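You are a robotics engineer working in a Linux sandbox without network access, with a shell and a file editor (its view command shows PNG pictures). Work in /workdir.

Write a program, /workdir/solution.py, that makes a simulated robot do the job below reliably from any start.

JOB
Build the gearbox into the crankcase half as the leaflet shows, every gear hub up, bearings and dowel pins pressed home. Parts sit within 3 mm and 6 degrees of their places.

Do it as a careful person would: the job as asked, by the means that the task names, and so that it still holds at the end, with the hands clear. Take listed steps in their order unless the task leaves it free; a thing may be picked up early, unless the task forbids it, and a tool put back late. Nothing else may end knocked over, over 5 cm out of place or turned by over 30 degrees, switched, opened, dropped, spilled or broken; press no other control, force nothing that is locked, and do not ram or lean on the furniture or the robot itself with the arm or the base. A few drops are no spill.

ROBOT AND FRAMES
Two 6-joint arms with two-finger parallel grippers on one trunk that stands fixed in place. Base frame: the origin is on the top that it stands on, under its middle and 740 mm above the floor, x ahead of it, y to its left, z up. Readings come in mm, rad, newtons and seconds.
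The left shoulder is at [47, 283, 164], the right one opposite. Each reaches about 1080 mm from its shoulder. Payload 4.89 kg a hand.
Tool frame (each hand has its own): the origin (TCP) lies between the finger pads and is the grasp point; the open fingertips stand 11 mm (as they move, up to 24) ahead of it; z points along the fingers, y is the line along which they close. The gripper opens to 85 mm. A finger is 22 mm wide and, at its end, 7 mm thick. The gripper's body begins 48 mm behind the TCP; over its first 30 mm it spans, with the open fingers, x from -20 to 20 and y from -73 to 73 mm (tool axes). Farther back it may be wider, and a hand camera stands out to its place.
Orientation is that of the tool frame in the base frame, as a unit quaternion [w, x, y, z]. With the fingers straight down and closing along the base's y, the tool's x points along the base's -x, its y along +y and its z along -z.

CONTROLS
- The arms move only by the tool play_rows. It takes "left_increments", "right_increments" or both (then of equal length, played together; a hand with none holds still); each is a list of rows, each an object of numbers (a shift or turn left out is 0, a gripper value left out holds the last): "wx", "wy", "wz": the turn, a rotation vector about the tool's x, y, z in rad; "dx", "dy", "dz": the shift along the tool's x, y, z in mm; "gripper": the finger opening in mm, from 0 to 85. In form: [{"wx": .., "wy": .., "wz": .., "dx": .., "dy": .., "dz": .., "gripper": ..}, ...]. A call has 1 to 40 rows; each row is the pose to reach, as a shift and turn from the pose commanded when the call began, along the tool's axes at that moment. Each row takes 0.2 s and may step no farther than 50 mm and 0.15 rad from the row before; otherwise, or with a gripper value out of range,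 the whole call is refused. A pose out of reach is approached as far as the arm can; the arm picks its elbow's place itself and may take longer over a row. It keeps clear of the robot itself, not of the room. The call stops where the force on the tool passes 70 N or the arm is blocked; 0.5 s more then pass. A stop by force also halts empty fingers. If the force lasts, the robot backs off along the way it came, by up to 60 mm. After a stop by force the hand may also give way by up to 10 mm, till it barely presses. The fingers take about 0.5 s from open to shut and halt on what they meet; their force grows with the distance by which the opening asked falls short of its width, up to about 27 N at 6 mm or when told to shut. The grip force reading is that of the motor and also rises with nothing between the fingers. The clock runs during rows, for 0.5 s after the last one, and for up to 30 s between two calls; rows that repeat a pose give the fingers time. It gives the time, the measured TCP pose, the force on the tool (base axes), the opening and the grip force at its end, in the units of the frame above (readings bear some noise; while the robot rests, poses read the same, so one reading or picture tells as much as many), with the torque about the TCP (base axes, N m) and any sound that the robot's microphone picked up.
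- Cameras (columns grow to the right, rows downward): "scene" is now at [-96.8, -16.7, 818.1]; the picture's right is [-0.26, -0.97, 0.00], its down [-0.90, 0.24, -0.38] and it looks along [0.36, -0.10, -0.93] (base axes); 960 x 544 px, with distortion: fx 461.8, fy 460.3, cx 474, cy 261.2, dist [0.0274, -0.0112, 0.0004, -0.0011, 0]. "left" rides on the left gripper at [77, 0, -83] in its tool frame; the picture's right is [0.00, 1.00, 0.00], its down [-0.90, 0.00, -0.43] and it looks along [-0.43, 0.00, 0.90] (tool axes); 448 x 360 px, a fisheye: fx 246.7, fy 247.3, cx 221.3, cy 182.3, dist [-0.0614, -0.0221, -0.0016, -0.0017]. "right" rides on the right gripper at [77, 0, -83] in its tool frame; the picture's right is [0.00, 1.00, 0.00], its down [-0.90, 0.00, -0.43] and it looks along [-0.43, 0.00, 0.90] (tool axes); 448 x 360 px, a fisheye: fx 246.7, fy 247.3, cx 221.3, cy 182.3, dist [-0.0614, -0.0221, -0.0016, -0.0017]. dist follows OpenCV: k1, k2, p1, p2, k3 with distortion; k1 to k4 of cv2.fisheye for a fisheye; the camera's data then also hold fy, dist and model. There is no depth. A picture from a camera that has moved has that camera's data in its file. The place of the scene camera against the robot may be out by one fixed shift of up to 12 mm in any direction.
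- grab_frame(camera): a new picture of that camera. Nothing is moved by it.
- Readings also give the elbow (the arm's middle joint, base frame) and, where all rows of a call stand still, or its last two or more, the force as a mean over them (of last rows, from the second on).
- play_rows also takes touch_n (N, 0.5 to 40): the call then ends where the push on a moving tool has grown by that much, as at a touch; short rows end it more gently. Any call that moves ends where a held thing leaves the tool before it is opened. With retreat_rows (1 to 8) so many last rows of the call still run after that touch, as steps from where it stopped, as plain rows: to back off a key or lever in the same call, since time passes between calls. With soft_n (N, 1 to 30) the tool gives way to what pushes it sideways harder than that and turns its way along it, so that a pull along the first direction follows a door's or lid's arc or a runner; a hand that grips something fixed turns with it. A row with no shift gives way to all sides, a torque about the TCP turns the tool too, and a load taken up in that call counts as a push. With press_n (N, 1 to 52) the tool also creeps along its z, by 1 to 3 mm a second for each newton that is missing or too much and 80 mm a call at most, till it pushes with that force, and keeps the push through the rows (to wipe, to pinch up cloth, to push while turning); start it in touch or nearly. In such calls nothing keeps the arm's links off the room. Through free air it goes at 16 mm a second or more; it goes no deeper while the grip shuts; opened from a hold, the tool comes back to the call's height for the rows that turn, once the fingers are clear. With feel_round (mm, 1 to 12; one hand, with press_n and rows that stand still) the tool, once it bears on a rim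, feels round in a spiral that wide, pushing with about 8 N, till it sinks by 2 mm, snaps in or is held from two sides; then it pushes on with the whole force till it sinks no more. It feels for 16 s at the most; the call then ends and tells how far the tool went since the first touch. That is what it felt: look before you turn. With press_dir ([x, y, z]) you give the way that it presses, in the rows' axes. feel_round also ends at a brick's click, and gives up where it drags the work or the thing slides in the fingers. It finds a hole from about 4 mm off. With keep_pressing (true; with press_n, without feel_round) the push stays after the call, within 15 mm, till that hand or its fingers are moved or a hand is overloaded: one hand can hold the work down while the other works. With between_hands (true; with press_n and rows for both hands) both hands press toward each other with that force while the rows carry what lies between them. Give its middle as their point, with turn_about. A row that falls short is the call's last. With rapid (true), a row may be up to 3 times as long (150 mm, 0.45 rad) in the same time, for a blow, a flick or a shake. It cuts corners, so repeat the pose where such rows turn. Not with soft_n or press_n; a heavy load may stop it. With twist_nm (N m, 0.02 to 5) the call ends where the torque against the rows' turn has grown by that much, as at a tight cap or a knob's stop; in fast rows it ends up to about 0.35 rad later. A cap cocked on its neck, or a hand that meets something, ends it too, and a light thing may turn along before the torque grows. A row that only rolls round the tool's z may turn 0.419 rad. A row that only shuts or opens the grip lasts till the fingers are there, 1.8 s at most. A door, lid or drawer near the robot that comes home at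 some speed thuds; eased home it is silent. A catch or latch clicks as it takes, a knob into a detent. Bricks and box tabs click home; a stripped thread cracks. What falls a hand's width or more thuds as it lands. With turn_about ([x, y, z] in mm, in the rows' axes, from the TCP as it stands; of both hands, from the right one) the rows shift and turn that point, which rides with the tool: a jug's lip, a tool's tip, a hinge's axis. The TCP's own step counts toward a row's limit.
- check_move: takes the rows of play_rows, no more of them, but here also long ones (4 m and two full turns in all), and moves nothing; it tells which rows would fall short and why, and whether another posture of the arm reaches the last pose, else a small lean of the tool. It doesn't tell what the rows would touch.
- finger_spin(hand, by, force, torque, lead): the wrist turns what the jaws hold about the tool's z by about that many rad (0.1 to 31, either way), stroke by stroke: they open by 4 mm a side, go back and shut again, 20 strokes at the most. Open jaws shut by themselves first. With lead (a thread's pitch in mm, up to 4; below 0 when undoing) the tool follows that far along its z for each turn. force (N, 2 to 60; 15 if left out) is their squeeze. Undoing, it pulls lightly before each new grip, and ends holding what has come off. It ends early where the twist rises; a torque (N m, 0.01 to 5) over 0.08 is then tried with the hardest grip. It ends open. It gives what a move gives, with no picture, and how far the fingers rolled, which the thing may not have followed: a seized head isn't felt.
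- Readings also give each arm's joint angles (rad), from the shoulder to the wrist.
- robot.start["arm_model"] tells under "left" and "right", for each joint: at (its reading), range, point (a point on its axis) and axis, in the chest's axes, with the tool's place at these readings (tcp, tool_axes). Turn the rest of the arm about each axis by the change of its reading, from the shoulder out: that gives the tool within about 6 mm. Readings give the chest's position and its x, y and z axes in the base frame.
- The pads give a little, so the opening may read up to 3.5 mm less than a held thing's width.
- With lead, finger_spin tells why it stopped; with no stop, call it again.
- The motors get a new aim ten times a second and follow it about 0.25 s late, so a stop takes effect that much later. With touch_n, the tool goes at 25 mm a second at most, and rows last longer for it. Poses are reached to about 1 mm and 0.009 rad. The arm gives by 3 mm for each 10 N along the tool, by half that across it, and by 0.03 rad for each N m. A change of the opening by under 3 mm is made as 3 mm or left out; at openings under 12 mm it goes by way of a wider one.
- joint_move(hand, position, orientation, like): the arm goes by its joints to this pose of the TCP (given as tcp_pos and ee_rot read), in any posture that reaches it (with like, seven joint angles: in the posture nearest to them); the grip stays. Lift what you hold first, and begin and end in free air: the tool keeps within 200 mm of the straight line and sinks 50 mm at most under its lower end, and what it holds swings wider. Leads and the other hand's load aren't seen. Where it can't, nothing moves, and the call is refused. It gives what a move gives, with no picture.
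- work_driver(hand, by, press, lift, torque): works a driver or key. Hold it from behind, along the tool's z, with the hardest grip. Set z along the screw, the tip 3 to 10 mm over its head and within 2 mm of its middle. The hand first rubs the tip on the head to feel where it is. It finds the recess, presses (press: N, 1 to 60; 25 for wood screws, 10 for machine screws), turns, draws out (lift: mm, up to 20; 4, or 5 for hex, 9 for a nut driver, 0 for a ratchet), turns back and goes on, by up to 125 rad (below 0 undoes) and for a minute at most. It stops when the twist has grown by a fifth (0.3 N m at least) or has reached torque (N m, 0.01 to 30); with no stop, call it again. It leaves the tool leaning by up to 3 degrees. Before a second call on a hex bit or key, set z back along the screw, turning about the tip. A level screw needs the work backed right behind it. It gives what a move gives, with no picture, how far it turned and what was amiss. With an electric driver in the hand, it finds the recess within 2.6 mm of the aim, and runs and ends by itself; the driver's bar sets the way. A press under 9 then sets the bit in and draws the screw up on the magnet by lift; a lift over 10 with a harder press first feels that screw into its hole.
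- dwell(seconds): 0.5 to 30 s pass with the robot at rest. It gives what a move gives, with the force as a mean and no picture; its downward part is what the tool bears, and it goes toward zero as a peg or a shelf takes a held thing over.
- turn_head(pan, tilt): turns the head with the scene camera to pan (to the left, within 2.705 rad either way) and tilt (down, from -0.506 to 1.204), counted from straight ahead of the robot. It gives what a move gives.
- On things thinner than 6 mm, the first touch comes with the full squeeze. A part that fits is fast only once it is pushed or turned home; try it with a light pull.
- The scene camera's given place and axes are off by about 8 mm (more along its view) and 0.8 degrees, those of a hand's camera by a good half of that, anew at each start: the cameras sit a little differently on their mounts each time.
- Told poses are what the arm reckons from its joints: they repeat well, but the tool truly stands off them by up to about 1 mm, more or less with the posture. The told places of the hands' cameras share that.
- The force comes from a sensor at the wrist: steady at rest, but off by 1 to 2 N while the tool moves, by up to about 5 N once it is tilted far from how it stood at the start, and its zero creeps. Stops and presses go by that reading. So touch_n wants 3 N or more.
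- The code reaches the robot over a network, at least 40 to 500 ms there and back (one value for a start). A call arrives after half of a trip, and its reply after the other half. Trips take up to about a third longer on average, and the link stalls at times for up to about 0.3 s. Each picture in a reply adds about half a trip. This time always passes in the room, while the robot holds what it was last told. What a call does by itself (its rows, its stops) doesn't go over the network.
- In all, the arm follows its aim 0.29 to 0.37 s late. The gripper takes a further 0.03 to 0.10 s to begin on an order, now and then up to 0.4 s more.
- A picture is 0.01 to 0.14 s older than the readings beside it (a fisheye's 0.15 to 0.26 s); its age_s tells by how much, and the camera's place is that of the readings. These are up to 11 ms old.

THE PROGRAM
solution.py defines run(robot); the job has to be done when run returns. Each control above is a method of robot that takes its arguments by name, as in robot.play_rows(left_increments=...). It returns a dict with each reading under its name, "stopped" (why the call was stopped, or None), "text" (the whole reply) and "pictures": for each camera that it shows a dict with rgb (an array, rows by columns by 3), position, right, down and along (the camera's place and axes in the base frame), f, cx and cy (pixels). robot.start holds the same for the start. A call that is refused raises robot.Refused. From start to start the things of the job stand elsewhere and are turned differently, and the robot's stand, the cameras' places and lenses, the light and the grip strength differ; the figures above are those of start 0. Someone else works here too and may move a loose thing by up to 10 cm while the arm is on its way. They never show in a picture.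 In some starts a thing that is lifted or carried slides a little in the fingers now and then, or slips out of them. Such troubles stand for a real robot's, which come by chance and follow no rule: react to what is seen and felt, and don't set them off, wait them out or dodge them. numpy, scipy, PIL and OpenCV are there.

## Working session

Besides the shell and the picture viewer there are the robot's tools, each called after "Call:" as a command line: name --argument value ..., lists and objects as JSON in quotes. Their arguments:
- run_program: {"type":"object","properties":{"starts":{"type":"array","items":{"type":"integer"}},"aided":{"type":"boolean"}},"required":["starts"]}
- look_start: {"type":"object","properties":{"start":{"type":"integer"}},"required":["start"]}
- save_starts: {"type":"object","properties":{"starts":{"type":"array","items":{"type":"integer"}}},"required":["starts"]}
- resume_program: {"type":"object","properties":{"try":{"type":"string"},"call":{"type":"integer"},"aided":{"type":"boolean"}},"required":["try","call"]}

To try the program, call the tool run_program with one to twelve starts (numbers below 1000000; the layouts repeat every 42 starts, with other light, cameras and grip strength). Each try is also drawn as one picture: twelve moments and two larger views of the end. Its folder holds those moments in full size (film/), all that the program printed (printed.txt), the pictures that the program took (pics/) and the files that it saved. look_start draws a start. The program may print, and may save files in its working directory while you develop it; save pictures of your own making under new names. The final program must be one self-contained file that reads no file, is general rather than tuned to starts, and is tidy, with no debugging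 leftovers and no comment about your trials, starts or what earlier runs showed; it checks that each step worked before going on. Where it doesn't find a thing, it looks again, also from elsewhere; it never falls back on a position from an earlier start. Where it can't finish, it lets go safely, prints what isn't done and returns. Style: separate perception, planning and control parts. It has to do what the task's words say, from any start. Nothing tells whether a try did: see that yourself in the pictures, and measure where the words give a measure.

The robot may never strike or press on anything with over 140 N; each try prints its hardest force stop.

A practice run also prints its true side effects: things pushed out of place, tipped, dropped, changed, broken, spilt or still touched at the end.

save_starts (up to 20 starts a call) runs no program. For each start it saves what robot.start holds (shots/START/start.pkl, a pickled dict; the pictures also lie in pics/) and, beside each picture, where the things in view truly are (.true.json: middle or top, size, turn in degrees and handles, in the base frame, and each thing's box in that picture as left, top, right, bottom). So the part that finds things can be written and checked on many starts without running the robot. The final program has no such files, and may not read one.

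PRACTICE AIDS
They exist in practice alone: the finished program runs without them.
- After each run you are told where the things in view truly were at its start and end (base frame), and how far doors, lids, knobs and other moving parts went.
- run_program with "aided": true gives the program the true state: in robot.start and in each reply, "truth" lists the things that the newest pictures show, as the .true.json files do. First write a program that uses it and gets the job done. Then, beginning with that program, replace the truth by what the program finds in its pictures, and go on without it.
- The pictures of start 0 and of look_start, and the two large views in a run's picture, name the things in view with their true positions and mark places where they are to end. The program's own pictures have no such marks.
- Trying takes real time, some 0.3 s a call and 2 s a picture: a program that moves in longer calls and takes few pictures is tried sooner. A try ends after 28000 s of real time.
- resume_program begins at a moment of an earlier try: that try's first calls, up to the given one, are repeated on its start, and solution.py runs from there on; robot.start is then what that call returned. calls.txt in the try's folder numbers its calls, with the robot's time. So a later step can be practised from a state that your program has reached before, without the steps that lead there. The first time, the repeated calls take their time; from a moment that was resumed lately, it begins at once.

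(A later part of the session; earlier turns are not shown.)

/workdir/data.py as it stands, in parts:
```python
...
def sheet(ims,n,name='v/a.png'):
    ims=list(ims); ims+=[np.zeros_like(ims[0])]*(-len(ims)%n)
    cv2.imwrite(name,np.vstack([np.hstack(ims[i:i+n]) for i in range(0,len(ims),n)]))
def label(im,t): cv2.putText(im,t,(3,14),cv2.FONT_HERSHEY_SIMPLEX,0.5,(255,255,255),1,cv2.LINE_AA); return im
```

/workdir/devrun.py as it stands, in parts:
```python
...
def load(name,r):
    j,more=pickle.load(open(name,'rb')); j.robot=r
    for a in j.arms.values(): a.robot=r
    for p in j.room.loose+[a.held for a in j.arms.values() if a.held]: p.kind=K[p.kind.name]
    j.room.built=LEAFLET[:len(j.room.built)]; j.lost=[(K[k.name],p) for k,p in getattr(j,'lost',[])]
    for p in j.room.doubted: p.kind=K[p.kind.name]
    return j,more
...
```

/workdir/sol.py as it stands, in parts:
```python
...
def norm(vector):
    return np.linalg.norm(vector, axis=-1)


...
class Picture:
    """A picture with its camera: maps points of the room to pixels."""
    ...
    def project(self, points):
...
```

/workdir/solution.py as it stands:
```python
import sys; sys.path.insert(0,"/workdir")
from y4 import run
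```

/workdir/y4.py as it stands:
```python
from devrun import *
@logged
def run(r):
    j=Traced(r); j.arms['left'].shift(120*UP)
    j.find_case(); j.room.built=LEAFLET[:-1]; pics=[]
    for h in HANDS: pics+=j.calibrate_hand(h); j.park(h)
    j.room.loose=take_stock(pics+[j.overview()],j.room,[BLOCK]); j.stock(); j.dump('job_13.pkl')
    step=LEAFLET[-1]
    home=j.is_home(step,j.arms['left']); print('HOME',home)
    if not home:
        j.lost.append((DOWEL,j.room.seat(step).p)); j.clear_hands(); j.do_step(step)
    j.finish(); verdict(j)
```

```bash
cd /workdir && cat > y5.py <<'E'
import glob,re,sys,numpy as np,pickle
from scipy.spatial.transform import Rotation
np.set_printoptions(suppress=True,precision=1,linewidth=200)
rows=[]
for f in sorted(glob.glob('runs/0[234][0-9]_start*/log.txt')):
    if int(f.split('/')[1][:3])<int(sys.argv[1]): continue
    cur=None; shots=None
    for l in open(f):
        m=re.match(r'(.*): (left|right) (fit|SHIFT).*drop (\S+) tilt (\d+)',l)
        if m:
            cur=dict(f=f.split('/')[1],name=m[1],hand=m[2],tilt=int(m[5]),fit=m[3]=='fit'); continue
        m=re.match(r'\s+\[\d+\] [lr] n\S+ (\[.*?\])',l)
        if m: pos=np.array(eval(m[1]))
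        m=re.match(r'\s+\[\d+\] pic \w+ #(\d+)',l)
        if m: pic=int(m[1])
        if cur is None or cur['name']!='dowel pin' or not cur['fit']: continue
        if 'inhand' in l: cur['a']=pos; cur['pic']=pic; cur['in']=l.strip()[7:]
        if 'lowered in' in l and 'a' in cur:
            if shots is None: shots=pickle.load(open(f.replace('log.txt','shots.pkl'),'rb'))[0]
            w,x,y,z=shots[cur['pic']]['state'][cur['hand']+'_ee_rot']; R=Rotation.from_quat([x,y,z,w]).as_matrix()
            lean=R[:2,2]/np.linalg.norm(R[:2,2]); d=(pos-cur['a'])[:2]
            rows.append((cur['f'],cur['hand'],cur['tilt'],'camhigh' if R[2,0]>0 else 'camlow',d@lean,d@R[:2,1],int(l.split()[2]),cur['in']))
for key in sorted({(r[3],r[2]) for r in rows}):
    R=[r for r in rows if (r[3],r[2])==key]; print(key,len(R),'along',np.array([r[4] for r in R]),'mean',round(np.mean([r[4] for r in R]),2),'\n    across',np.array([r[5] for r in R]),'\n    calls',[r[6] for r in R])
E
python y5.py 27
```

```text
('camhigh', 0) 1 along [1.] mean 1.03 
    across [-0.4] 
    calls [11]
('camhigh', 45) 1 along [1.5] mean 1.54 
    across [0.3] 
    calls [9]
('camlow', 0) 3 along [-0.9  0.3  0.8] mean 0.05 
    across [-1.2  1.2 -1. ] 
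    calls [11, 11, 8]
('camlow', 45) 13 along [ 1.   0.3  0.3  0.2  0.4  0.7 -0.1 -0.8  0.7  0.4  0.   1.6 -1.3] mean 0.27 
    across [-0.3 -0.7 -0.5 -0.1 -0.3 -0.6 -0.3  0.6  0.2  0.3 -0.4  0.4  0.4] 
    calls [25, 5, 5, 4, 4, 7, 4, 5, 4, 5, 4, 13, 7]
('camlow', 55) 23 along [ 1.4  1.1  0.2  0.   0.2  0.7  1.4 -0.6  1.5 -0.6 -2.1 -0.2 -0.5  3.2  0.5 -0.9  0.3  0.4  2.8  0.2 -0.2 -1.1  3.5] mean 0.5 
    across [ 0.8  2.   0.6 -0.5  1.2  0.2 -0.1 -0.4  1.  -0.3 -1.3  0.5 -0.2 -1.  -0.7  2.2  0.4  0.6  2.2  0.4 -1.8  1.2 -0. ] 
    calls [7, 27, 5, 8, 8, 8, 18, 12, 15, 5, 10, 5, 5, 41, 6, 21, 8, 13, 22, 6, 18, 15, 25]
```

```bash
cd /workdir && printf 'import sys; sys.path.insert(0,"/workdir")\nfrom devrun import full as run\n' > solution.py
```

```text
(no output)
```

Call:
run_program --starts '[158,159,160,161,162,163,164,165,166,167,196,197]' --aided true

```text
start 158: the program ran to its end; ended at 1124 s after 491 calls; force stops 0; side effects: none; picture: runs/040_start158/film.png
truly, at the start (base frame, mm): smallest black gear middle [403.0, 359.0, 9.0], turned 96.0 degrees; largest silver gear middle [314.0, -337.0, 9.0], turned 164.0 degrees; small black gear middle [401.0, 304.0, 9.0], turned 153.0 degrees; large silver gear middle [208.0, -172.0, 9.0], turned 97.0 degrees; large black gear middle [228.0, 193.0, 9.0], turned 119.0 degrees; small silver gear middle [312.0, -137.0, 9.0], turned 130.0 degrees; largest black gear middle [223.0, 353.0, 9.0], turned 12.0 degrees; smallest silver gear middle [313.0, -236.0, 9.0], turned -106.0 degrees; wide shift fork middle [69.0, -85.0, 8.0], turned -111.0 degrees; narrow shift fork middle [42.0, 133.0, 8.0], turned -62.0 degrees; shift drum middle [373.0, 14.0, 35.0], turned -158.0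 degrees; small ball bearing middle [74.0, 45.0, 5.0], turned 21.0 degrees; large ball bearing middle [504.0, -262.0, 6.0], turned -18.0 degrees; dowel pin middle [345.0, 328.0, 5.0], turned -146.0 degrees; dowel pin middle [103.0, 179.0, 5.0], turned 117.0 degrees; gearbox leaflet middle [526.0, 20.0, 133.0], turned -94.0 degrees
truly, at the end (base frame, mm):

start 159: the program ran to its end; ended at 1393 s after 626 calls; force stops 0; side effects: none; picture: runs/040_start159/film.png
truly, at the start (base frame, mm): smallest black gear middle [299.0, -134.0, 9.0], turned -36.0 degrees; largest silver gear middle [300.0, -403.0, 9.0], turned 53.0 degrees; small black gear middle [403.0, 232.0, 9.0], turned 2.0 degrees; large silver gear middle [181.0, -352.0, 9.0], turned -167.0 degrees; large black gear middle [84.0, 62.0, 9.0], turned 172.0 degrees; small silver gear middle [81.0, -96.0, 9.0], turned -80.0 degrees; largest black gear middle [260.0, 242.0, 9.0], turned -51.0 degrees; smallest silver gear middle [384.0, 50.0, 9.0], turned -52.0 degrees; wide shift fork middle [386.0, -270.0, 8.0], turned -154.0 degrees; narrow shift fork middle [440.0, 373.0, 8.0], turned -88.0 degrees; shift drum middle [146.0, 228.0, 35.0], turned 88.0 degrees; small ball bearing middle [205.0, 382.0, 5.0], turned -25.0 degrees; large ball bearing middle [351.0, -48.0, 6.0], turned 136.0 degrees; dowel pin middle [313.0, 71.0, 5.0], turned -110.0 degrees; dowel pin middle [293.0, 138.0, 5.0], turned -113.0 degrees; gearbox leaflet middle [539.0, 27.0, 133.0], turned -89.0 degrees
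truly, at the end (base frame, mm):

start 160: the program ran to its end; ended at 977 s after 476 calls; force stops 0; side effects: none; picture: runs/040_start160/film.png
truly, at the start (base frame, mm): smallest black gear middle [75.0, -111.0, 9.0], turned -107.0 degrees; largest silver gear middle [456.0, -483.0, 9.0], turned -157.0 degrees; small black gear middle [257.0, 222.0, 9.0], turned -171.0 degrees; large silver gear middle [78.0, -257.0, 9.0], turned 157.0 degrees; large black gear middle [146.0, 7.0, 9.0], turned 63.0 degrees; small silver gear middle [229.0, -576.0, 9.0], turned -179.0 degrees; largest black gear middle [175.0, 258.0, 9.0], turned -142.0 degrees; smallest silver gear middle [304.0, -376.0, 9.0], turned -4.0 degrees; wide shift fork middle [380.0, -590.0, 8.0], turned -127.0 degrees; narrow shift fork middle [284.0, -42.0, 8.0], turned 117.0 degrees; shift drum middle [325.0, -289.0, 35.0], turned 9.0 degrees; small ball bearing middle [377.0, -97.0, 5.0], turned -23.0 degrees; large ball bearing middle [378.0, -388.0, 6.0], turned -91.0 degrees; dowel pin middle [303.0, 51.0, 5.0], turned 107.0 degrees; dowel pin middle [130.0, 136.0, 5.0], turned -178.0 degrees; gearbox leaflet middle [542.0, -200.0, 133.0], turned -90.0 degrees
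truly, at the end (base frame, mm): smallest black gear middle [205.0, -166.0, 35.0], turned 14.0 degrees; largest silver gear middle [205.0, -218.0, 35.0], turned -106.0 degrees; small black gear middle [205.0, -166.0, 52.0], turned -111.0 degrees; large silver gear middle [205.0, -218.0, 52.0], turned -64.0 degrees; large black gear middle [205.0, -166.0, 69.0], turned 112.0 degrees; small silver gear middle [205.0, -219.0, 69.0], turned -180.0 degrees; largest black gear middle [205.0, -166.0, 86.0], turned -112.0 degrees; smallest silver gear middle [205.0, -218.0, 86.0], turned 136.0 degrees; wide shift fork middle [230.0, -204.0, 61.0], turned -150.0 degrees; narrow shift fork middle [231.0, -180.0, 78.0], turned 150.0 degrees; shift drum middle [280.0, -192.0, 58.0], turned -22.0 degrees; small ball bearing middle [205.0, -166.0, 100.0], turned -52.0 degrees; large ball bearing middle [205.0, -218.0, 101.0], turned -22.0 degrees; dowel pin middle [205.0, -109.0, 50.0], turned 62.0 degrees; dowel pin middle [205.0, -283.0, 50.0], turned -130.0 degrees

start 161: the program ran to its end; ended at 855 s after 434 calls; force stops 0; side effects: none; picture: runs/040_start161/film.png
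truly, at the start (base frame, mm): smallest black gear middle [492.0, 120.0, 9.0], turned 52.0 degrees; largest silver gear middle [426.0, -212.0, 9.0], turned 124.0 degrees; small black gear middle [153.0, 259.0, 9.0], turned -48.0 degrees; large silver gear middle [169.0, 149.0, 9.0], turned -128.0 degrees; large black gear middle [175.0, 392.0, 9.0], turned 94.0 degrees; small silver gear middle [113.0, -79.0, 9.0], turned -91.0 degrees; largest black gear middle [552.0, 523.0, 9.0], turned -96.0 degrees; smallest silver gear middle [306.0, -89.0, 9.0], turned -72.0 degrees; wide shift fork middle [355.0, -2.0, 8.0], turned 62.0 degrees; narrow shift fork middle [494.0, 280.0, 8.0], turned 152.0 degrees; shift drum middle [410.0, 323.0, 35.0], turned 120.0 degrees; small ball bearing middle [484.0, 517.0, 5.0], turned -150.0 degrees; large ball bearing middle [487.0, -29.0, 6.0], turned 13.0 degrees; dowel pin middle [321.0, 594.0, 5.0], turned -63.0 degrees; dowel pin middle [342.0, 438.0, 5.0], turned -55.0 degrees; gearbox leaflet middle [650.0, 206.0, 133.0], turned -90.0 degrees
truly, at the end (base frame, mm): largest silver gear middle [305.0, 182.0, 35.0], turned 174.0 degrees; large silver gear middle [305.0, 182.0, 52.0], turned -78.0 degrees; large black gear middle [305.0, 234.0, 69.0], turned -18.0 degrees; small silver gear middle [305.0, 182.0, 69.0], turned -20.0 degrees; largest black gear middle [305.0, 234.0, 86.0], turned -47.0 degrees; smallest silver gear middle [305.0, 182.0, 86.0], turned -4.0 degrees; narrow shift fork middle [331.0, 219.0, 78.0], turned 151.0 degrees; shift drum middle [380.0, 208.0, 58.0], turned 100.0 degrees; small ball bearing middle [305.0, 234.0, 100.0], turned -150.0 degrees; large ball bearing middle [305.0, 182.0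, 101.0], turned 84.0 degrees; dowel pin middle [305.0, 291.0, 50.0], turned 67.0 degrees; dowel pin middle [305.0, 117.0, 50.0], turned -75.0 degrees

start 162: the program ran to its end; ended at 867 s after 439 calls; force stops 0; side effects: none; picture: runs/040_start162/film.png
truly, at the start (base frame, mm): smallest black gear middle [96.0, 43.0, 9.0], turned -158.0 degrees; largest silver gear middle [340.0, -363.0, 9.0], turned 79.0 degrees; small black gear middle [283.0, 361.0, 9.0], turned 111.0 degrees; large silver gear middle [224.0, -160.0, 9.0], turned 169.0 degrees; large black gear middle [322.0, 142.0, 9.0], turned -39.0 degrees; small silver gear middle [105.0, -260.0, 9.0], turned -11.0 degrees; largest black gear middle [78.0, 145.0, 9.0], turned -74.0 degrees; smallest silver gear middle [372.0, -165.0, 9.0], turned 66.0 degrees; wide shift fork middle [367.0, -51.0, 8.0], turned -106.0 degrees; narrow shift fork middle [233.0, 163.0, 8.0], turned -3.0 degrees; shift drum middle [119.0, -33.0, 35.0], turned 56.0 degrees; small ball bearing middle [349.0, 51.0, 5.0], turned -50.0 degrees; large ball bearing middle [330.0, -242.0, 6.0], turned 46.0 degrees; dowel pin middle [300.0, 237.0, 5.0], turned -76.0 degrees; dowel pin middle [347.0, 326.0, 5.0], turned -151.0 degrees; gearbox leaflet middle [540.0, 22.0, 133.0], turned -92.0 degrees
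truly, at the end (base frame, mm): smallest black gear middle [205.0, 34.0, 35.0], turned 122.0 degrees; largest silver gear middle [205.0, -18.0, 35.0], turned -22.0 degrees; small black gear middle [205.0, 34.0, 52.0], turned -139.0 degrees; large silver gear middle [205.0, -19.0, 52.0], turned 70.0 degrees; large black gear middle [205.0, 34.0, 69.0], turned 11.0 degrees; small silver gear middle [205.0, -18.0, 69.0], turned -50.0 degrees; largest black gear middle [205.0, 34.0, 86.0], turned -24.0 degrees; smallest silver gear middle [205.0, -18.0, 86.0], turned 127.0 degrees; wide shift fork middle [231.0, -4.0, 61.0], turned -149.0 degrees; narrow shift fork middle [231.0, 20.0, 78.0], turned 150.0 degrees; shift drum middle [280.0, 8.0, 58.0], turned 41.0 degrees; small ball bearing middle [205.0, 34.0, 100.0], turned -49.0 degrees; large ball bearing middle [205.0, -18.0, 101.0], turned 116.0 degrees; dowel pin middle [205.0, -83.0, 50.0], turned -107.0 degrees; dowel pin middle [205.0, 91.0, 50.0], turned 63.0 degrees

start 163: the program ran to its end; ended at 896 s after 451 calls; force stops 0; side effects: none; picture: runs/040_start163/film.png
truly, at the start (base frame, mm): smallest black gear middle [412.0, 314.0, 9.0], turned -107.0 degrees; largest silver gear middle [349.0, -390.0, 9.0], turned 178.0 degrees; small black gear middle [166.0, 210.0, 9.0], turned 99.0 degrees; large silver gear middle [242.0, -365.0, 9.0], turned 26.0 degrees; large black gear middle [73.0, -94.0, 9.0], turned -72.0 degrees; small silver gear middle [22.0, -204.0, 9.0], turned -29.0 degrees; largest black gear middle [166.0, 120.0, 9.0], turned -132.0 degrees; smallest silver gear middle [244.0, -542.0, 9.0], turned 79.0 degrees; wide shift fork middle [297.0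, 113.0, 8.0], turned 33.0 degrees; narrow shift fork middle [333.0, -6.0, 8.0], turned 88.0 degrees; shift drum middle [428.0, 136.0, 35.0], turned -145.0 degrees; small ball bearing middle [329.0, 191.0, 5.0], turned 5.0 degrees; large ball bearing middle [308.0, -249.0, 6.0], turned -17.0 degrees; dowel pin middle [277.0, 345.0, 5.0], turned -7.0 degrees; dowel pin middle [379.0, 134.0, 5.0], turned -161.0 degrees; gearbox leaflet middle [542.0, -172.0, 133.0], turned -90.0 degrees
truly, at the end (base frame, mm): smallest black gear middle [205.0, -66.0, 35.0], turned 15.0 degrees; largest silver gear middle [205.0, -118.0, 35.0], turned -123.0 degrees; small black gear middle [205.0, -66.0, 52.0], turned -170.0 degrees; large silver gear middle [205.0, -118.0, 52.0], turned -125.0 degrees; small silver gear middle [205.0, -118.0, 69.0], turned -79.0 degrees; largest black gear middle [205.0, -66.0, 86.0], turned -43.0 degrees; smallest silver gear middle [205.0, -118.0, 86.0], turned 160.0 degrees; wide shift fork middle [230.0, -104.0, 61.0], turned -150.0 degrees; narrow shift fork middle [231.0, -80.0, 78.0], turned 150.0 degrees; shift drum middle [280.0, -92.0, 58.0], turned -141.0 degrees; small ball bearing middle [205.0, -66.0, 100.0], turned 5.0 degrees; large ball bearing middle [205.0, -118.0, 101.0], turned 53.0 degrees; dowel pin middle [205.0, -9.0, 50.0], turned 96.0 degrees; dowel pin middle [205.0, -183.0, 50.0], turned -53.0 degrees

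start 164: the program ran to its end; ended at 1134 s after 536 calls; force stops 0; side effects: none; picture: runs/040_start164/film.png
truly, at the start (base frame, mm): smallest black gear middle [136.0, 61.0, 9.0], turned -170.0 degrees; largest silver gear middle [351.0, -468.0, 9.0], turned -50.0 degrees; small black gear middle [79.0, -140.0, 9.0], turned 65.0 degrees; large silver gear middle [6.0, -275.0, 9.0], turned 101.0 degrees; large black gear middle [287.0, 297.0, 9.0], turned -127.0 degrees; small silver gear middle [191.0, -419.0, 9.0], turned -164.0 degrees; largest black gear middle [388.0, 192.0, 9.0], turned -42.0 degrees; smallest silver gear middle [370.0, -232.0, 9.0], turned 35.0 degrees; wide shift fork middle [191.0, -298.0, 8.0], turned -102.0 degrees; narrow shift fork middle [382.0, -64.0, 8.0], turned -58.0 degrees; shift drum middle [283.0, 64.0, 35.0], turned 176.0 degrees; small ball bearing middle [12.0, 107.0, 5.0], turned -70.0 degrees; large ball bearing middle [505.0, -384.0, 6.0], turned 89.0 degrees; dowel pin middle [98.0, 119.0, 5.0], turned -66.0 degrees; dowel pin middle [273.0, 196.0, 5.0], turned -20.0 degrees; gearbox leaflet middle [549.0, -122.0, 133.0], turned -89.0 degrees
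truly, at the end (base frame, mm): largest silver gear middle [205.0, -118.0, 35.0], turned 3.0 degrees; large silver gear middle [205.0, -118.0, 52.0], turned -130.0 degrees; large black gear middle [205.0, -65.0, 69.0], turned -31.0 degrees; small silver gear middle [205.0, -118.0, 69.0], turned 65.0 degrees; largest black gear middle [205.0, -66.0, 86.0], turned 56.0 degrees; smallest silver gear middle [205.0, -118.0, 86.0], turned 155.0 degrees; wide shift fork middle [230.0, -104.0, 61.0], turned -151.0 degrees; narrow shift fork middle [231.0, -80.0, 78.0], turned 150.0 degrees; shift drum middle [280.0, -92.0, 58.0], turned 160.0 degrees; small ball bearing middle [205.0, -66.0, 100.0], turned -163.0 degrees; large ball bearing middle [205.0, -118.0, 101.0], turned 57.0 degrees; dowel pin middle [177.0, -11.0, 19.0], turned 77.0 degrees; dowel pin middle [205.0, -9.0, 50.0], turned 50.0 degrees

start 165: the program ran to its end; ended at 1276 s after 524 calls; force stops 0; side effects: none; picture: runs/040_start165/film.png
truly, at the start (base frame, mm): smallest black gear middle [72.0, -32.0, 9.0], turned -109.0 degrees; largest silver gear middle [328.0, -412.0, 9.0], turned -176.0 degrees; small black gear middle [32.0, 100.0, 9.0], turned 76.0 degrees; large silver gear middle [315.0, -262.0, 9.0], turned -50.0 degrees; large black gear middle [132.0, 76.0, 9.0], turned -24.0 degrees; small silver gear middle [179.0, -348.0, 9.0], turned 170.0 degrees; largest black gear middle [252.0, 221.0, 9.0], turned 169.0 degrees; smallest silver gear middle [217.0, -179.0, 9.0], turned 12.0 degrees; wide shift fork middle [95.0, -161.0, 8.0], turned -94.0 degrees; narrow shift fork middle [319.0, 146.0, 8.0], turned -18.0 degrees; shift drum middle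 [397.0, -11.0, 35.0], turned -151.0 degrees; small ball bearing middle [179.0, 158.0, 5.0], turned 139.0 degrees; large ball bearing middle [406.0, -320.0, 6.0], turned -87.0 degrees; dowel pin middle [203.0, 330.0, 5.0], turned 13.0 degrees; dowel pin middle [339.0, 389.0, 5.0], turned -85.0 degrees; gearbox leaflet middle [542.0, 0.0, 133.0], turned -90.0 degrees
truly, at the end (base frame, mm): largest silver gear middle [205.0, -18.0, 35.0], turned -134.0 degrees; small black gear middle [205.0, 34.0, 52.0], turned -82.0 degrees; large silver gear middle [205.0, -18.0, 52.0], turned -9.0 degrees; large black gear middle [205.0, 35.0, 69.0], turned -123.0 degrees; small silver gear middle [205.0, -18.0, 69.0], turned 49.0 degrees; largest black gear middle [205.0, 34.0, 86.0], turned -143.0 degrees; smallest silver gear middle [205.0, -18.0, 86.0], turned 133.0 degrees; wide shift fork middle [230.0, -4.0, 61.0], turned -150.0 degrees; narrow shift fork middle [231.0, 20.0, 78.0], turned 150.0 degrees; shift drum middle [280.0, 8.0, 58.0], turned -7.0 degrees; small ball bearing middle [205.0, 34.0, 100.0], turned 139.0 degrees; large ball bearing middle [205.0, -18.0, 101.0], turned -16.0 degrees; dowel pin middle [205.0, 91.0, 50.0], turned 80.0 degrees; dowel pin middle [205.0, -83.0, 50.0], turned -36.0 degrees

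start 166: the program ran to its end; ended at 1264 s after 558 calls; force stops 0; side effects: none; picture: runs/040_start166/film.png
truly, at the start (base frame, mm): smallest black gear middle [220.0, 371.0, 9.0], turned -67.0 degrees; largest silver gear middle [335.0, 68.0, 9.0], turned 83.0 degrees; small black gear middle [78.0, 78.0, 9.0], turned -166.0 degrees; large silver gear middle [32.0, -166.0, 9.0], turned -32.0 degrees; large black gear middle [221.0, 169.0, 9.0], turned 155.0 degrees; small silver gear middle [253.0, -386.0, 9.0], turned -121.0 degrees; largest black gear middle [459.0, 262.0, 9.0], turned -64.0 degrees; smallest silver gear middle [390.0, -391.0, 9.0], turned -101.0 degrees; wide shift fork middle [320.0, 193.0, 8.0], turned 32.0 degrees; narrow shift fork middle [340.0, -128.0, 8.0], turned 31.0 degrees; shift drum middle [261.0, -175.0, 35.0], turned 146.0 degrees; small ball bearing middle [227.0, 240.0, 5.0], turned 4.0 degrees; large ball bearing middle [499.0, -302.0, 6.0], turned 55.0 degrees; dowel pin middle [361.0, -7.0, 5.0], turned 157.0 degrees; dowel pin middle [125.0, 43.0, 5.0], turned -146.0 degrees; gearbox leaflet middle [536.0, -11.0, 133.0], turned -90.0 degrees
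truly, at the end (base frame, mm): smallest black gear middle [205.0, 34.0, 35.0], turned 21.0 degrees; largest silver gear middle [205.0, -18.0, 35.0], turned 153.0 degrees; small black gear middle [205.0, 34.0, 52.0], turned 54.0 degrees; large silver gear middle [205.0, -18.0, 52.0], turned -34.0 degrees; large black gear middle [205.0, 34.0, 69.0], turned -105.0 degrees; small silver gear middle [205.0, -18.0, 69.0], turned 69.0 degrees; largest black gear middle [205.0, 35.0, 86.0], turned 36.0 degrees; smallest silver gear middle [205.0, -18.0, 86.0], turned -33.0 degrees; wide shift fork middle [230.0, -4.0, 61.0], turned -150.0 degrees; narrow shift fork middle [231.0, 20.0, 78.0], turned 150.0 degrees; shift drum middle [280.0, 8.0, 58.0], turned 101.0 degrees; small ball bearing middle [205.0, 34.0, 100.0], turned 5.0 degrees; large ball bearing middle [205.0, -18.0, 101.0], turned 6.0 degrees; dowel pin middle [205.0, 91.0, 50.0], turned 52.0 degrees; dowel pin middle [205.0, -83.0, 50.0], turned -46.0 degrees

start 167: the program ran to its end; ended at 995 s after 535 calls; force stops 0; side effects: none; picture: runs/040_start167/film.png
truly, at the start (base frame, mm): smallest black gear middle [97.0, 32.0, 9.0], turned 98.0 degrees; largest silver gear middle [429.0, -357.0, 9.0], turned -61.0 degrees; small black gear middle [72.0, 193.0, 9.0], turned -119.0 degrees; large silver gear middle [84.0, -94.0, 9.0], turned 103.0 degrees; large black gear middle [362.0, 43.0, 9.0], turned -159.0 degrees; small silver gear middle [304.0, -354.0, 9.0], turned 134.0 degrees; largest black gear middle [408.0, 251.0, 9.0], turned -91.0 degrees; smallest silver gear middle [141.0, -224.0, 9.0], turned -10.0 degrees; wide shift fork middle [249.0, -236.0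, 8.0], turned -107.0 degrees; narrow shift fork middle [343.0, -172.0, 8.0], turned 84.0 degrees; shift drum middle [264.0, 142.0, 35.0], turned 86.0 degrees; small ball bearing middle [350.0, -49.0, 5.0], turned -103.0 degrees; large ball bearing middle [402.0, -120.0, 6.0], turned -179.0 degrees; dowel pin middle [369.0, 342.0, 5.0], turned -129.0 degrees; dowel pin middle [208.0, 107.0, 5.0], turned -63.0 degrees; gearbox leaflet middle [542.0, -50.0, 133.0], turned -90.0 degrees
truly, at the end (base frame, mm): largest silver gear middle [205.0, -68.0, 35.0], turned -143.0 degrees; large silver gear middle [205.0, -68.0, 52.0], turned 4.0 degrees; large black gear middle [205.0, -16.0, 69.0], turned -60.0 degrees; small silver gear middle [205.0, -68.0, 69.0], turned -167.0 degrees; largest black gear middle [205.0, -16.0, 86.0], turned 8.0 degrees; smallest silver gear middle [205.0, -68.0, 86.0], turned -28.0 degrees; wide shift fork middle [230.0, -54.0, 61.0], turned -150.0 degrees; narrow shift fork middle [231.0, -30.0, 78.0], turned 150.0 degrees; shift drum middle [280.0, -42.0, 58.0], turned 42.0 degrees; small ball bearing middle [205.0, -16.0, 100.0], turned -103.0 degrees; large ball bearing middle [205.0, -68.0, 101.0], turned -110.0 degrees; dowel pin middle [205.0, -133.0, 50.0], turned 64.0 degrees; dowel pin middle [205.0, 41.0, 50.0], turned 65.0 degrees

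start 196: the program ran to its end; ended at 1336 s after 678 calls; force stops 0; side effects: none; picture: runs/040_start196/film.png
truly, at the start (base frame, mm): smallest black gear middle [86.0, 137.0, 9.0], turned -148.0 degrees; largest silver gear middle [285.0, -365.0, 9.0], turned 158.0 degrees; small black gear middle [312.0, 301.0, 9.0], turned -172.0 degrees; large silver gear middle [88.0, -127.0, 9.0], turned -115.0 degrees; large black gear middle [4.0, 244.0, 9.0], turned 117.0 degrees; small silver gear middle [51.0, -233.0, 9.0], turned -106.0 degrees; largest black gear middle [473.0, 302.0, 9.0], turned 145.0 degrees; smallest silver gear middle [311.0, -179.0, 9.0], turned -57.0 degrees; wide shift fork middle [220.0, -226.0, 8.0], turned -143.0 degrees; narrow shift fork middle [371.0, -1.0, 8.0], turned -126.0 degrees; shift drum middle [81.0, 32.0, 35.0], turned 3.0 degrees; small ball bearing middle [278.0, 167.0, 5.0], turned -7.0 degrees; large ball bearing middle [436.0, -300.0, 6.0], turned 29.0 degrees; dowel pin middle [319.0, 214.0, 5.0], turned -75.0 degrees; dowel pin middle [285.0, 384.0, 5.0], turned 34.0 degrees; gearbox leaflet middle [538.0, -6.0, 133.0], turned -90.0 degrees
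truly, at the end (base frame, mm):

start 197: the program ran to its end; ended at 942 s after 467 calls; force stops 0; side effects: none; picture: runs/040_start197/film.png
truly, at the start (base frame, mm): smallest black gear middle [65.0, 257.0, 9.0], turned -23.0 degrees; largest silver gear middle [390.0, -519.0, 9.0], turned -176.0 degrees; small black gear middle [240.0, -261.0, 9.0], turned 7.0 degrees; large silver gear middle [328.0, -353.0, 9.0], turned 85.0 degrees; large black gear middle [291.0, 138.0, 9.0], turned -64.0 degrees; small silver gear middle [450.0, -355.0, 9.0], turned 155.0 degrees; largest black gear middle [395.0, 220.0, 9.0], turned -4.0 degrees; smallest silver gear middle [325.0, 35.0, 9.0], turned -174.0 degrees; wide shift fork middle [231.0, -370.0, 8.0], turned 165.0 degrees; narrow shift fork middle [380.0, -82.0, 8.0], turned -113.0 degrees; shift drum middle [188.0, 77.0, 35.0], turned -167.0 degrees; small ball bearing middle [86.0, -6.0, 5.0], turned -114.0 degrees; large ball bearing middle [351.0, -185.0, 6.0], turned 15.0 degrees; dowel pin middle [277.0, 259.0, 5.0], turned 32.0 degrees; dowel pin middle [226.0, 240.0, 5.0], turned -75.0 degrees; gearbox leaflet middle [536.0, -68.0, 133.0], turned -88.0 degrees
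truly, at the end (base frame, mm): smallest black gear middle [205.0, -65.0, 35.0], turned 27.0 degrees; largest silver gear middle [205.0, -118.0, 35.0], turned -114.0 degrees; large silver gear middle [205.0, -118.0, 52.0], turned 145.0 degrees; large black gear middle [205.0, -66.0, 69.0], turned 36.0 degrees; small silver gear middle [205.0, -118.0, 69.0], turned -144.0 degrees; largest black gear middle [205.0, -66.0, 86.0], turned -153.0 degrees; smallest silver gear middle [205.0, -118.0, 86.0], turned -113.0 degrees; wide shift fork middle [230.0, -104.0, 61.0], turned -150.0 degrees; narrow shift fork middle [231.0, -80.0, 78.0], turned 151.0 degrees; shift drum middle [280.0, -92.0, 58.0], turned 158.0 degrees; small ball bearing middle [205.0, -66.0, 100.0], turned 68.0 degrees; large ball bearing middle [205.0, -118.0, 101.0], turned 85.0 degrees; dowel pin middle [205.0, -183.0, 50.0], turned -48.0 degrees; dowel pin middle [205.0, -9.0, 50.0], turned 73.0 degrees
```

```bash
cd /workdir && for s in 158 159 160 161 162 163 164 165 166 167 196 197; do echo "== $s"; grep -h "DROP\|examine\|pinch\|trying again\|GAVE\|VERDICT\|Traceback\|!!\|Stopped\|Not done" runs/040_start$s/log.txt | grep -v "left the tool\|stock" | cut -c1-200; done
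```

```text
== 158
the small silver gear is not where it was; trying again
== 159
the small black gear has slipped out; trying again
   examine smbl [ 20.4 135.1   0. ] -> (np.float64(0.94), [22.0, 153.0, 8.0], 0) err [0.7 0.6 1. ] 0 pics 27 31 cpu 26
the wide shift fork has slipped out; trying again
   examine wish [  88.2 -127.4    0. ] -> (np.float64(1.13), [95.0, -137.0, 9.0], 1) err [ 0.  -0.2 -1. ] 0 pics 39 43 cpu 44
the largest black gear has slipped out; trying again
   examine XLbl [-136.5   76.     0. ] -> (np.float64(0.91), [-126.0, 99.0, 8.0], 1) err [ 0.7 -0.3  0.7] 0 pics 53 57 cpu 34
the small ball bearing has slipped out; trying again
   examine smba [ 46.4 106.6   0. ] -> (np.float64(0.78), [50.0, 113.0, 16.0], 89) err [ 0.1  1.1 -0.5] 90 pics 66 70 cpu 17
   pinch (32, 46) hand 15 part 165
   examine smba [120.6 219.7   0. ] -> (np.float64(1.14), [120.0, 221.0, 6.0], 4) err [ 1.1 -0.3 -1.5] 0 pics 70 74 cpu 16
the dowel pin has slipped out; trying again
   examine dopi [ 83.8 189.6   0. ] -> (np.float64(0.91), [85.0, 185.0, 5.0], 92) err [  24.4 -122.2   -0.5] 90 pics 86 90 cpu 7
== 160
      [433] r n6t3 [130.9, 123.4, 28.8] F [1.7, 1.0, 3.2] w 27.9 t 895.4 !!STOP stopped in row 6 (right hand): the arm was blocked (forearm on something outside); the commanded pose is now t 
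VERDICT ok
== 161
VERDICT ['XSbl:unseen', 'smbl:unseen', 'wish:unseen']
== 162
the shift drum is not where it was; trying again
VERDICT ok
== 163
VERDICT ['labl:unseen']
== 164
the dowel pin has slipped out; trying again
   examine dopi [ 96.  118.4   0. ] -> (np.float64(0.79), [-26.0, 82.0, 25.0], 72) err [-1.4 -1.8 -6.2] 90 pics 63 71 cpu 19
Stopped: the dowel pin is out of reach.
Not done: dowel pin
VERDICT ['dopi:[  1.1 173.3   0. ] 0 50.0']
== 165
the shift drum lies otherwise than thought; trying again
VERDICT ['XSbl:unseen', 'labl:[1.1 2.1 0.5] 0 -123.0', 'nash:[1.9 1.4 0. ] 3 150.0']
== 166
the right arm has no way there; trying again
the dowel pin does not go into its place; trying again
VERDICT ['XLbl:[0.5 2.3 0.5] 0 36.0']
== 167
the largest silver gear has slipped out; trying again
   examine XLsi [ 160.7 -218.8    0. ] -> (np.float64(0.94), [188.0, -274.0, 9.0], 1) err [-0.1 -0.4  0.4] 0 pics 24 32 cpu 49
VERDICT ['XSbl:unseen', 'smbl:unseen']
== 196
the largest black gear has slipped out; trying again
   examine XLbl [266.9 293.1   0. ] -> (np.float64(0.89), [268.0, 291.0, 8.0], 0) err [-0.2 -1.1  1. ] 0 pics 41 45 cpu 24
the shift drum is not where it was; trying again
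the shift drum is not where it was; trying again
the shift drum is not where it was; trying again
the large ball bearing does not go into its place; trying again
the large ball bearing has slipped out; trying again
   examine laba [ 182.  -336.8    0. ] -> (np.float64(1.23), [183.0, -322.0, 7.0], 176) err [ 1.9  0.2 -0.5] 0 pics 72 76 cpu 14
the dowel pin lies otherwise than thought; trying again
== 197
VERDICT ok
```

```bash
cd /workdir && grep -n "dowel pin:" runs/040_start164/log.txt; tail -42 runs/040_start164/log.txt | cut -c1-200; ls runs/040_start164; cat pics.py; python pics.py 040_start164 63 71
```

```text
536:dowel pin: left fit cost 4.2 at [273.7 198.8   5. ] drop 0.0 tilt 55 cpu 8 t 936.8
592:dowel pin: right fit cost 4.2 at [ 98.4 117.9   5. ] drop 0.0 tilt 55 cpu 5 t 1034.7
      [504] pic right #62
      [505] r n1 [115.6, 128.1, 55.9] F [-0.8, -0.6, 1.7] w 28.1 t 1049.0  
      [506] r n1 [115.8, 128.1, 57.0] F [-1.0, -0.6, 2.0] w 28.1 t 1050.2  
   found 0.91 [ 0.7 -0.7 -0. ] -0.4 grasp z 24.3 n 2
      [507] r n6t4 [115.1, 128.2, 28.9] F [-1.5, -0.9, 1.8] w 28.1 t 1052.3  
      [508] r n6t3 [115.2, 128.5, 22.8] F [-1.1, -0.6, 2.6] w 28.1 t 1054.5 TOUCH 
      [509] r n1 [115.4, 128.4, 24.6] F [-0.9, -0.7, 1.6] w 28.1 t 1055.6  
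      [510] r n2 [115.4, 128.4, 24.7] F [-1.1, -0.3, 1.8] w 10.1 t 1057.1  
      [511] r n4 [115.1, 128.3, 56.4] F [-1.1, -0.2, 1.4] w 9.8 t 1058.8  
      [512] r n24 [300.1, 27.5, 160.0] F [-2.0, -0.8, 0.7] w 0.0 t 1064.5 !!STOP stopped in row 12 (right hand): the held thing left the tool; the commanded pose is now the measured one thud
the dowel pin has slipped out; trying again
dumped lost_512.pkl after call 512 t 1064.5 cpu 93
      [513] r n18 [312.1, 26.9, 123.1] F [-0.5, -0.5, -0.3] w 85.0 t 1069.2  
      [514] pic right #63
      [515] r n14 [300.9, -3.8, 162.9] F [-0.4, 0.0, -0.2] w 85.0 t 1073.4  
      [516] pic right #64
      [517] r n14 [288.8, 27.4, 122.2] F [-0.1, -0.5, -0.4] w 85.0 t 1077.5  
      [518] pic right #65
      [519] r n14 [299.9, 58.4, 162.9] F [-0.1, -0.3, -0.1] w 85.0 t 1081.7  
      [520] pic right #66
      [521] r n21 [44.0, -197.1, 591.7] F [-0.1, -0.2, -0.2] w 85.0 t 1093.7  
      [522] l n22 [243.6, -3.7, 155.9] F [0.1, -0.6, -1.2] w 84.6 t 1099.1  
      [523] l n1 [244.1, -7.1, 148.5] F [-0.2, -0.5, -1.2] w 84.6 t 1100.2  
      [524] pic left #67
      [525] l n14 [190.0, 70.0, 149.5] F [-0.7, 0.0, 0.0] w 85.0 t 1104.3  
      [526] pic left #68
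      [527] l n4 [178.9, 70.9, 149.2] F [-1.1, 0.2, -0.1] w 85.0 t 1106.4  
      [528] pic left #69
      [529] l n21 [186.7, 17.3, 121.5] F [-0.5, 0.0, -0.5] w 85.0 t 1111.9  
      [530] pic left #70
   examine dopi [ 96.  118.4   0. ] -> (np.float64(0.79), [-26.0, 82.0, 25.0], 72) err [-1.4 -1.8 -6.2] 90 pics 63 71 cpu 19
      [531] l n14 [153.2, 215.3, 592.6] F [-1.3, -0.6, -0.7] w 85.0 t 1127.4  
      [532] r n3 [44.2, -196.8, 591.6] F [0.1, -0.6, -0.4] w 85.0 t 1129.0  
      [533] pic scene #71
   stock 2 dopi:0.79/0.0/2 wobl:0.78/1.3
   survey cpu 0
Stopped: the dowel pin is out of reach.
      [534] l n3 [153.4, 215.0, 592.5] F [-1.3, -0.6, -0.6] w 85.0 t 1132.3  
      [535] r n3 [44.4, -195.7, 592.5] F [-0.3, -0.6, -0.5] w 85.0 t 1133.8  
Not done: dowel pin
      [536] pic scene #72
VERDICT ['dopi:[  1.1 173.3   0. ] 0 50.0']
calls.txt
events.pkl
film
film.png
job_0.pkl
job_1.pkl
job_10.pkl
job_11.pkl
job_12.pkl
job_13.pkl
job_14.pkl
job_2.pkl
job_3.pkl
job_4.pkl
job_5.pkl
job_6.pkl
job_7.pkl
job_8.pkl
job_9.pkl
log.txt
lost_512.pkl
pics
printed.txt
shots.pkl
solution.py
import sys,glob,cv2,numpy as np
from data import sheet,label
d='runs/'+sys.argv[1]; f=sorted(glob.glob(d+'/pics/*.png'),key=lambda f:int(f.split('/')[-1].split('_')[0]))
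lo,hi=int(sys.argv[2]),int(sys.argv[3]); f=[x for x in f if lo<=int(x.split('/')[-1].split('_')[0])<=hi]
print(len(f))
sheet([label(cv2.resize((255*(cv2.imread(x)/255)**0.7).astype(np.uint8),(448,360)),x.split('/')[-1]) for x in f[:16]],4)
0Traceback (most recent call last):
  File "/workdir/pics.py", line 6, in <module>
    sheet([label(cv2.resize((255*(cv2.imread(x)/255)**0.7).astype(np.uint8),(448,360)),x.split('/')[-1]) for x in f[:16]],4)
    ~~~~~^^^^^^^^^^^^^^^^^^^^^^^^^^^^^^^^^^^^^^^^^^^^^^^^^^^^^^^^^^^^^^^^^^^^^^^^^^^^^^^^^^^^^^^^^^^^^^^^^^^^^^^^^^^^^^^^^^^
  File "/workdir/data.py", line 51, in sheet
    ims=list(ims); ims+=[np.zeros_like(ims[0])]*(-len(ims)%n)
                                       ~~~^^^
IndexError: list index out of range
```

View /workdir/v/a.png

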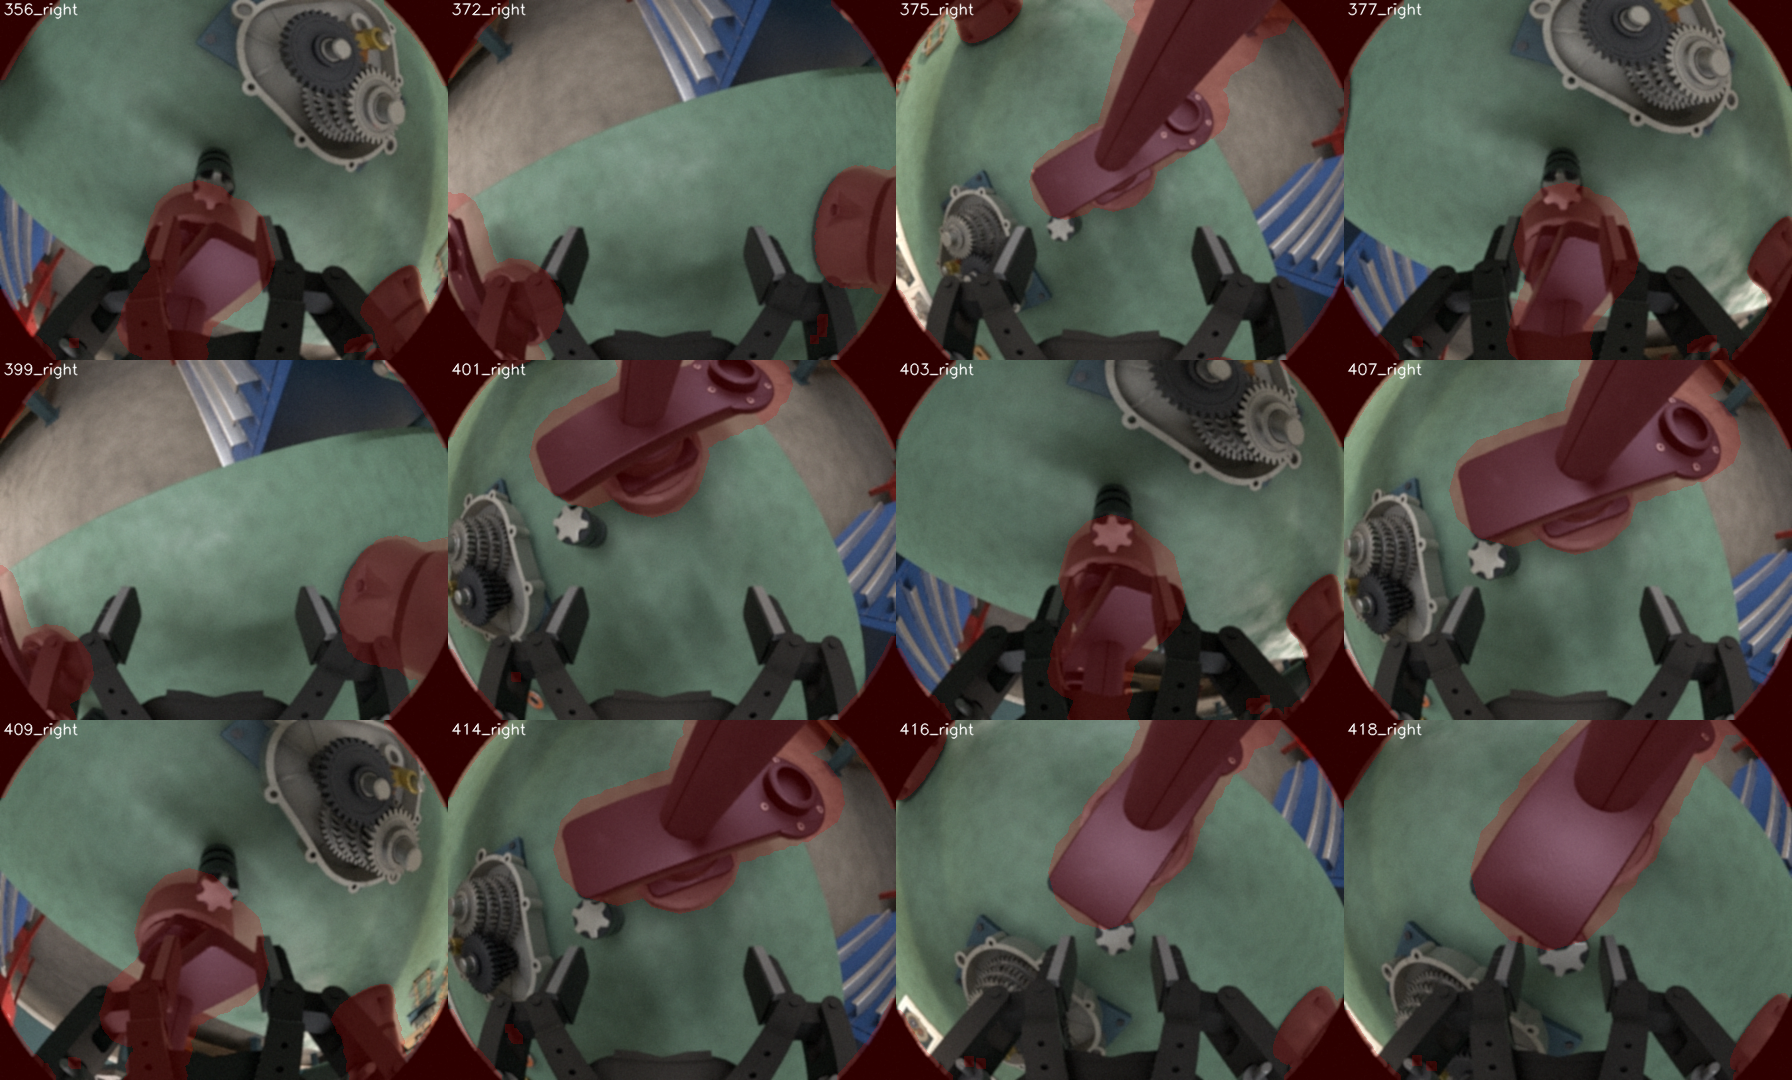

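```bash
cd /workdir && python - <<'E'
from devrun import *
from data import sheet,label
shots=pickle.load(open('runs/040_start164/shots.pkl','rb'))[0]
ims=[]
for i in (67,68,69,70):
    d=shots[i]['data']; p=Picture(d); u=p.project(np.array([177,-11,19.])).astype(int); im=(255*(np.asarray(d['rgb'])[...,::-1]/255)**0.7).astype(np.uint8)
    im=cv2.copyMakeBorder(im,80,80,80,80,0)[u[1]+20:u[1]+140,u[0]+5:u[0]+155]
    ims.append(label(cv2.resize(im,(448,360),interpolation=cv2.INTER_CUBIC),str(i)))
sheet(ims,4)
print([t for t in shots[70]['truth'] if 'dowel' in t['name']])
E
sed -n 60,121p src/b_robot.py; sed -n 136,150p src/b_robot.py
```

```text
[{'name': 'dowel pin', 'centre': [177.0, -11.0, 19.0], 'size': [10.0, 10.0, 20.0], 'yaw': 77.0, 'tilt': 90, 'foot_top_z': [12.0, 26.0]}, {'name': 'dowel pin', 'centre': [205.0, -9.0, 50.0], 'size': [10.0, 10.0, 20.0], 'yaw': 50.0, 'tilt': 0, 'foot_top_z': [40.0, 60.0]}]

class Body:
    """An arm in one or many postures: its tool's pose and its links as capsules."""

    def __init__(self, hand, posture):
        swing, lift, elbow, _, wrist, tool = np.moveaxis(joints_of(posture), -1, 0)
        pitch, turn = posture[..., 3], rot(2, -swing)
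        flip = MIRROR if hand == "right" else np.eye(3)
        side = turn[..., 1] @ flip
        along = lambda a: (np.sin(a)[..., None] * turn[..., 0] + np.cos(a)[..., None] * UP) @ flip
        upper, fore, link = along(lift), along(lift + elbow), along(pitch + np.pi / 2)
        R = flip @ turn @ rot(1, pitch) @ rot(0, wrist - np.pi / 2) @ rot(2, tool) @ DOWN @ flip
        base = SHOULDER_AT @ flip + 0 * side
        joint = base + UPPER_ARM * upper - 7 * side
        first = joint + FOREARM * fore
        second = first - 127 * side
        third = second + WRIST * link
        self.tool = Pose(third + HAND_LENGTH * R[..., 2], R)
        at = lambda *point: self.tool.p + R @ np.array(point, float)
        self.links = [
            (base - 160 * UP, base + 20 * UP, 60), (base - 38 * side, base - 158 * side, 60),
            (base - 138 * side, base - 138 * side + 400 * upper, 50), (joint - 20 * side, joint - 140 * side, 55),
            (joint + 10 * fore, joint + 390 * fore, 38), (first + 20 * side, first - 120 * side, 40),
            (second - 10 * link, second + 110 * link, 40), (at(0, 0, -262), at(0, 0, -100), 39),
            (at(45, 0, -105), at(85, 0, -98), 18), (at(-40, 0, -100), at(-40, 0, -105), 22),
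            (at(0, -58, -80), at(0, 58, -80), 18), (at(0, -58, -42), at(0, 58, -42), 16),
            (at(0, -48, 0), at(0, 48, 0), 11)]

    def balls(self, first, last=13):
        """Some of the links as rows of balls: centres and radii."""
        counts = (3, 3, 9, 3, 11, 4, 4, 6, 3, 1, 5, 5, 5)
        centres, radii = [], []
        for (start, end, radius), count in list(zip(self.links, counts))[first:last]:
            centres += [start + share * (end - start) for share in np.linspace(0, 1, count)]
            radii += [radius] * count
        return np.stack(centres, -2), np.array(radii, float)


def hand_balls(width):
    """The gripper in detail, as balls (x, y, z, radius) in the tool's frame."""
    half, tip, balls = width / 2, fingertip(width), []
    for side in (-1, 1):
        for x in (-10, -5, 0, 5, 10):
            balls += [(x, side * (half + out), tip - back, 1) for out, back in
                      ((1, 1), (6, 1), (12, 6), (1, 12), (12, 14), (12, 24), (1, 24), (1, 36))]
        for share in np.linspace(0, 1, 4):
            y, z = (half + 20) * (1 - share) + 60 * share, (tip - 44) * (1 - share) - 66 * share
            balls += [(x, side * y, z, 10) for x in (-9, 9)]
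        balls += [(x, side * (half + 14), tip - 33, 7) for x in (-7, 7)]
        balls += [(0, side * 55, -50, 19)] * bool(width > 50)
    balls += [(x, y, -58, 10) for x in (-18, 0, 18) for y in (-28, -14, 0, 14, 28)]
    balls += [(0, 0, -100, 39), (0, 0, -140, 39), (85, 0, -98, 21), (58, 0, -105, 18), (0, 0, -200, 41),
              (-44, -9, -97, 15), (-44, 9, -97, 15), (-44, 0, -112, 19)]
    return np.array(balls, float)


def finger_balls(tool, width):
    """Balls that cover the fingers in the hand camera's picture: centres and radii."""
    balls = hand_balls(width)
    balls = balls[balls[:, 2] > -70]
    balls[:, 1] += 3 * np.sign(balls[:, 1]) * (balls[:, 2] > -40)
    return tool.apply(balls[:, :3]), balls[:, 3] + 3

def part_balls(part):
    """A held part as balls; its pose is given in the tool's frame."""
    kind = part.kind
    ring = circle(kind.radius - 4, 12)
    points = np.vstack([ring + z * UP for z in np.arange(4, kind.height, 12)])
    if kind.jaws:
        points = np.vstack([points, [(x, y, 4) for x, y in ((20, 0), (35, 0), (52, 17), (52, -17))]])
    return np.c_[part.pose.apply(points), np.full(len(points), 4.0)]


def hand_and_load(tool, width, held=None):
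    """The gripper and what it holds as balls in the room: centres and radii."""
    balls = hand_balls(width) if held is None else np.vstack([hand_balls(width), part_balls(held)])
    return tool.p[..., None, :] + balls[:, :3] @ np.swapaxes(tool.R, -1, -2), balls[:, 3]
```

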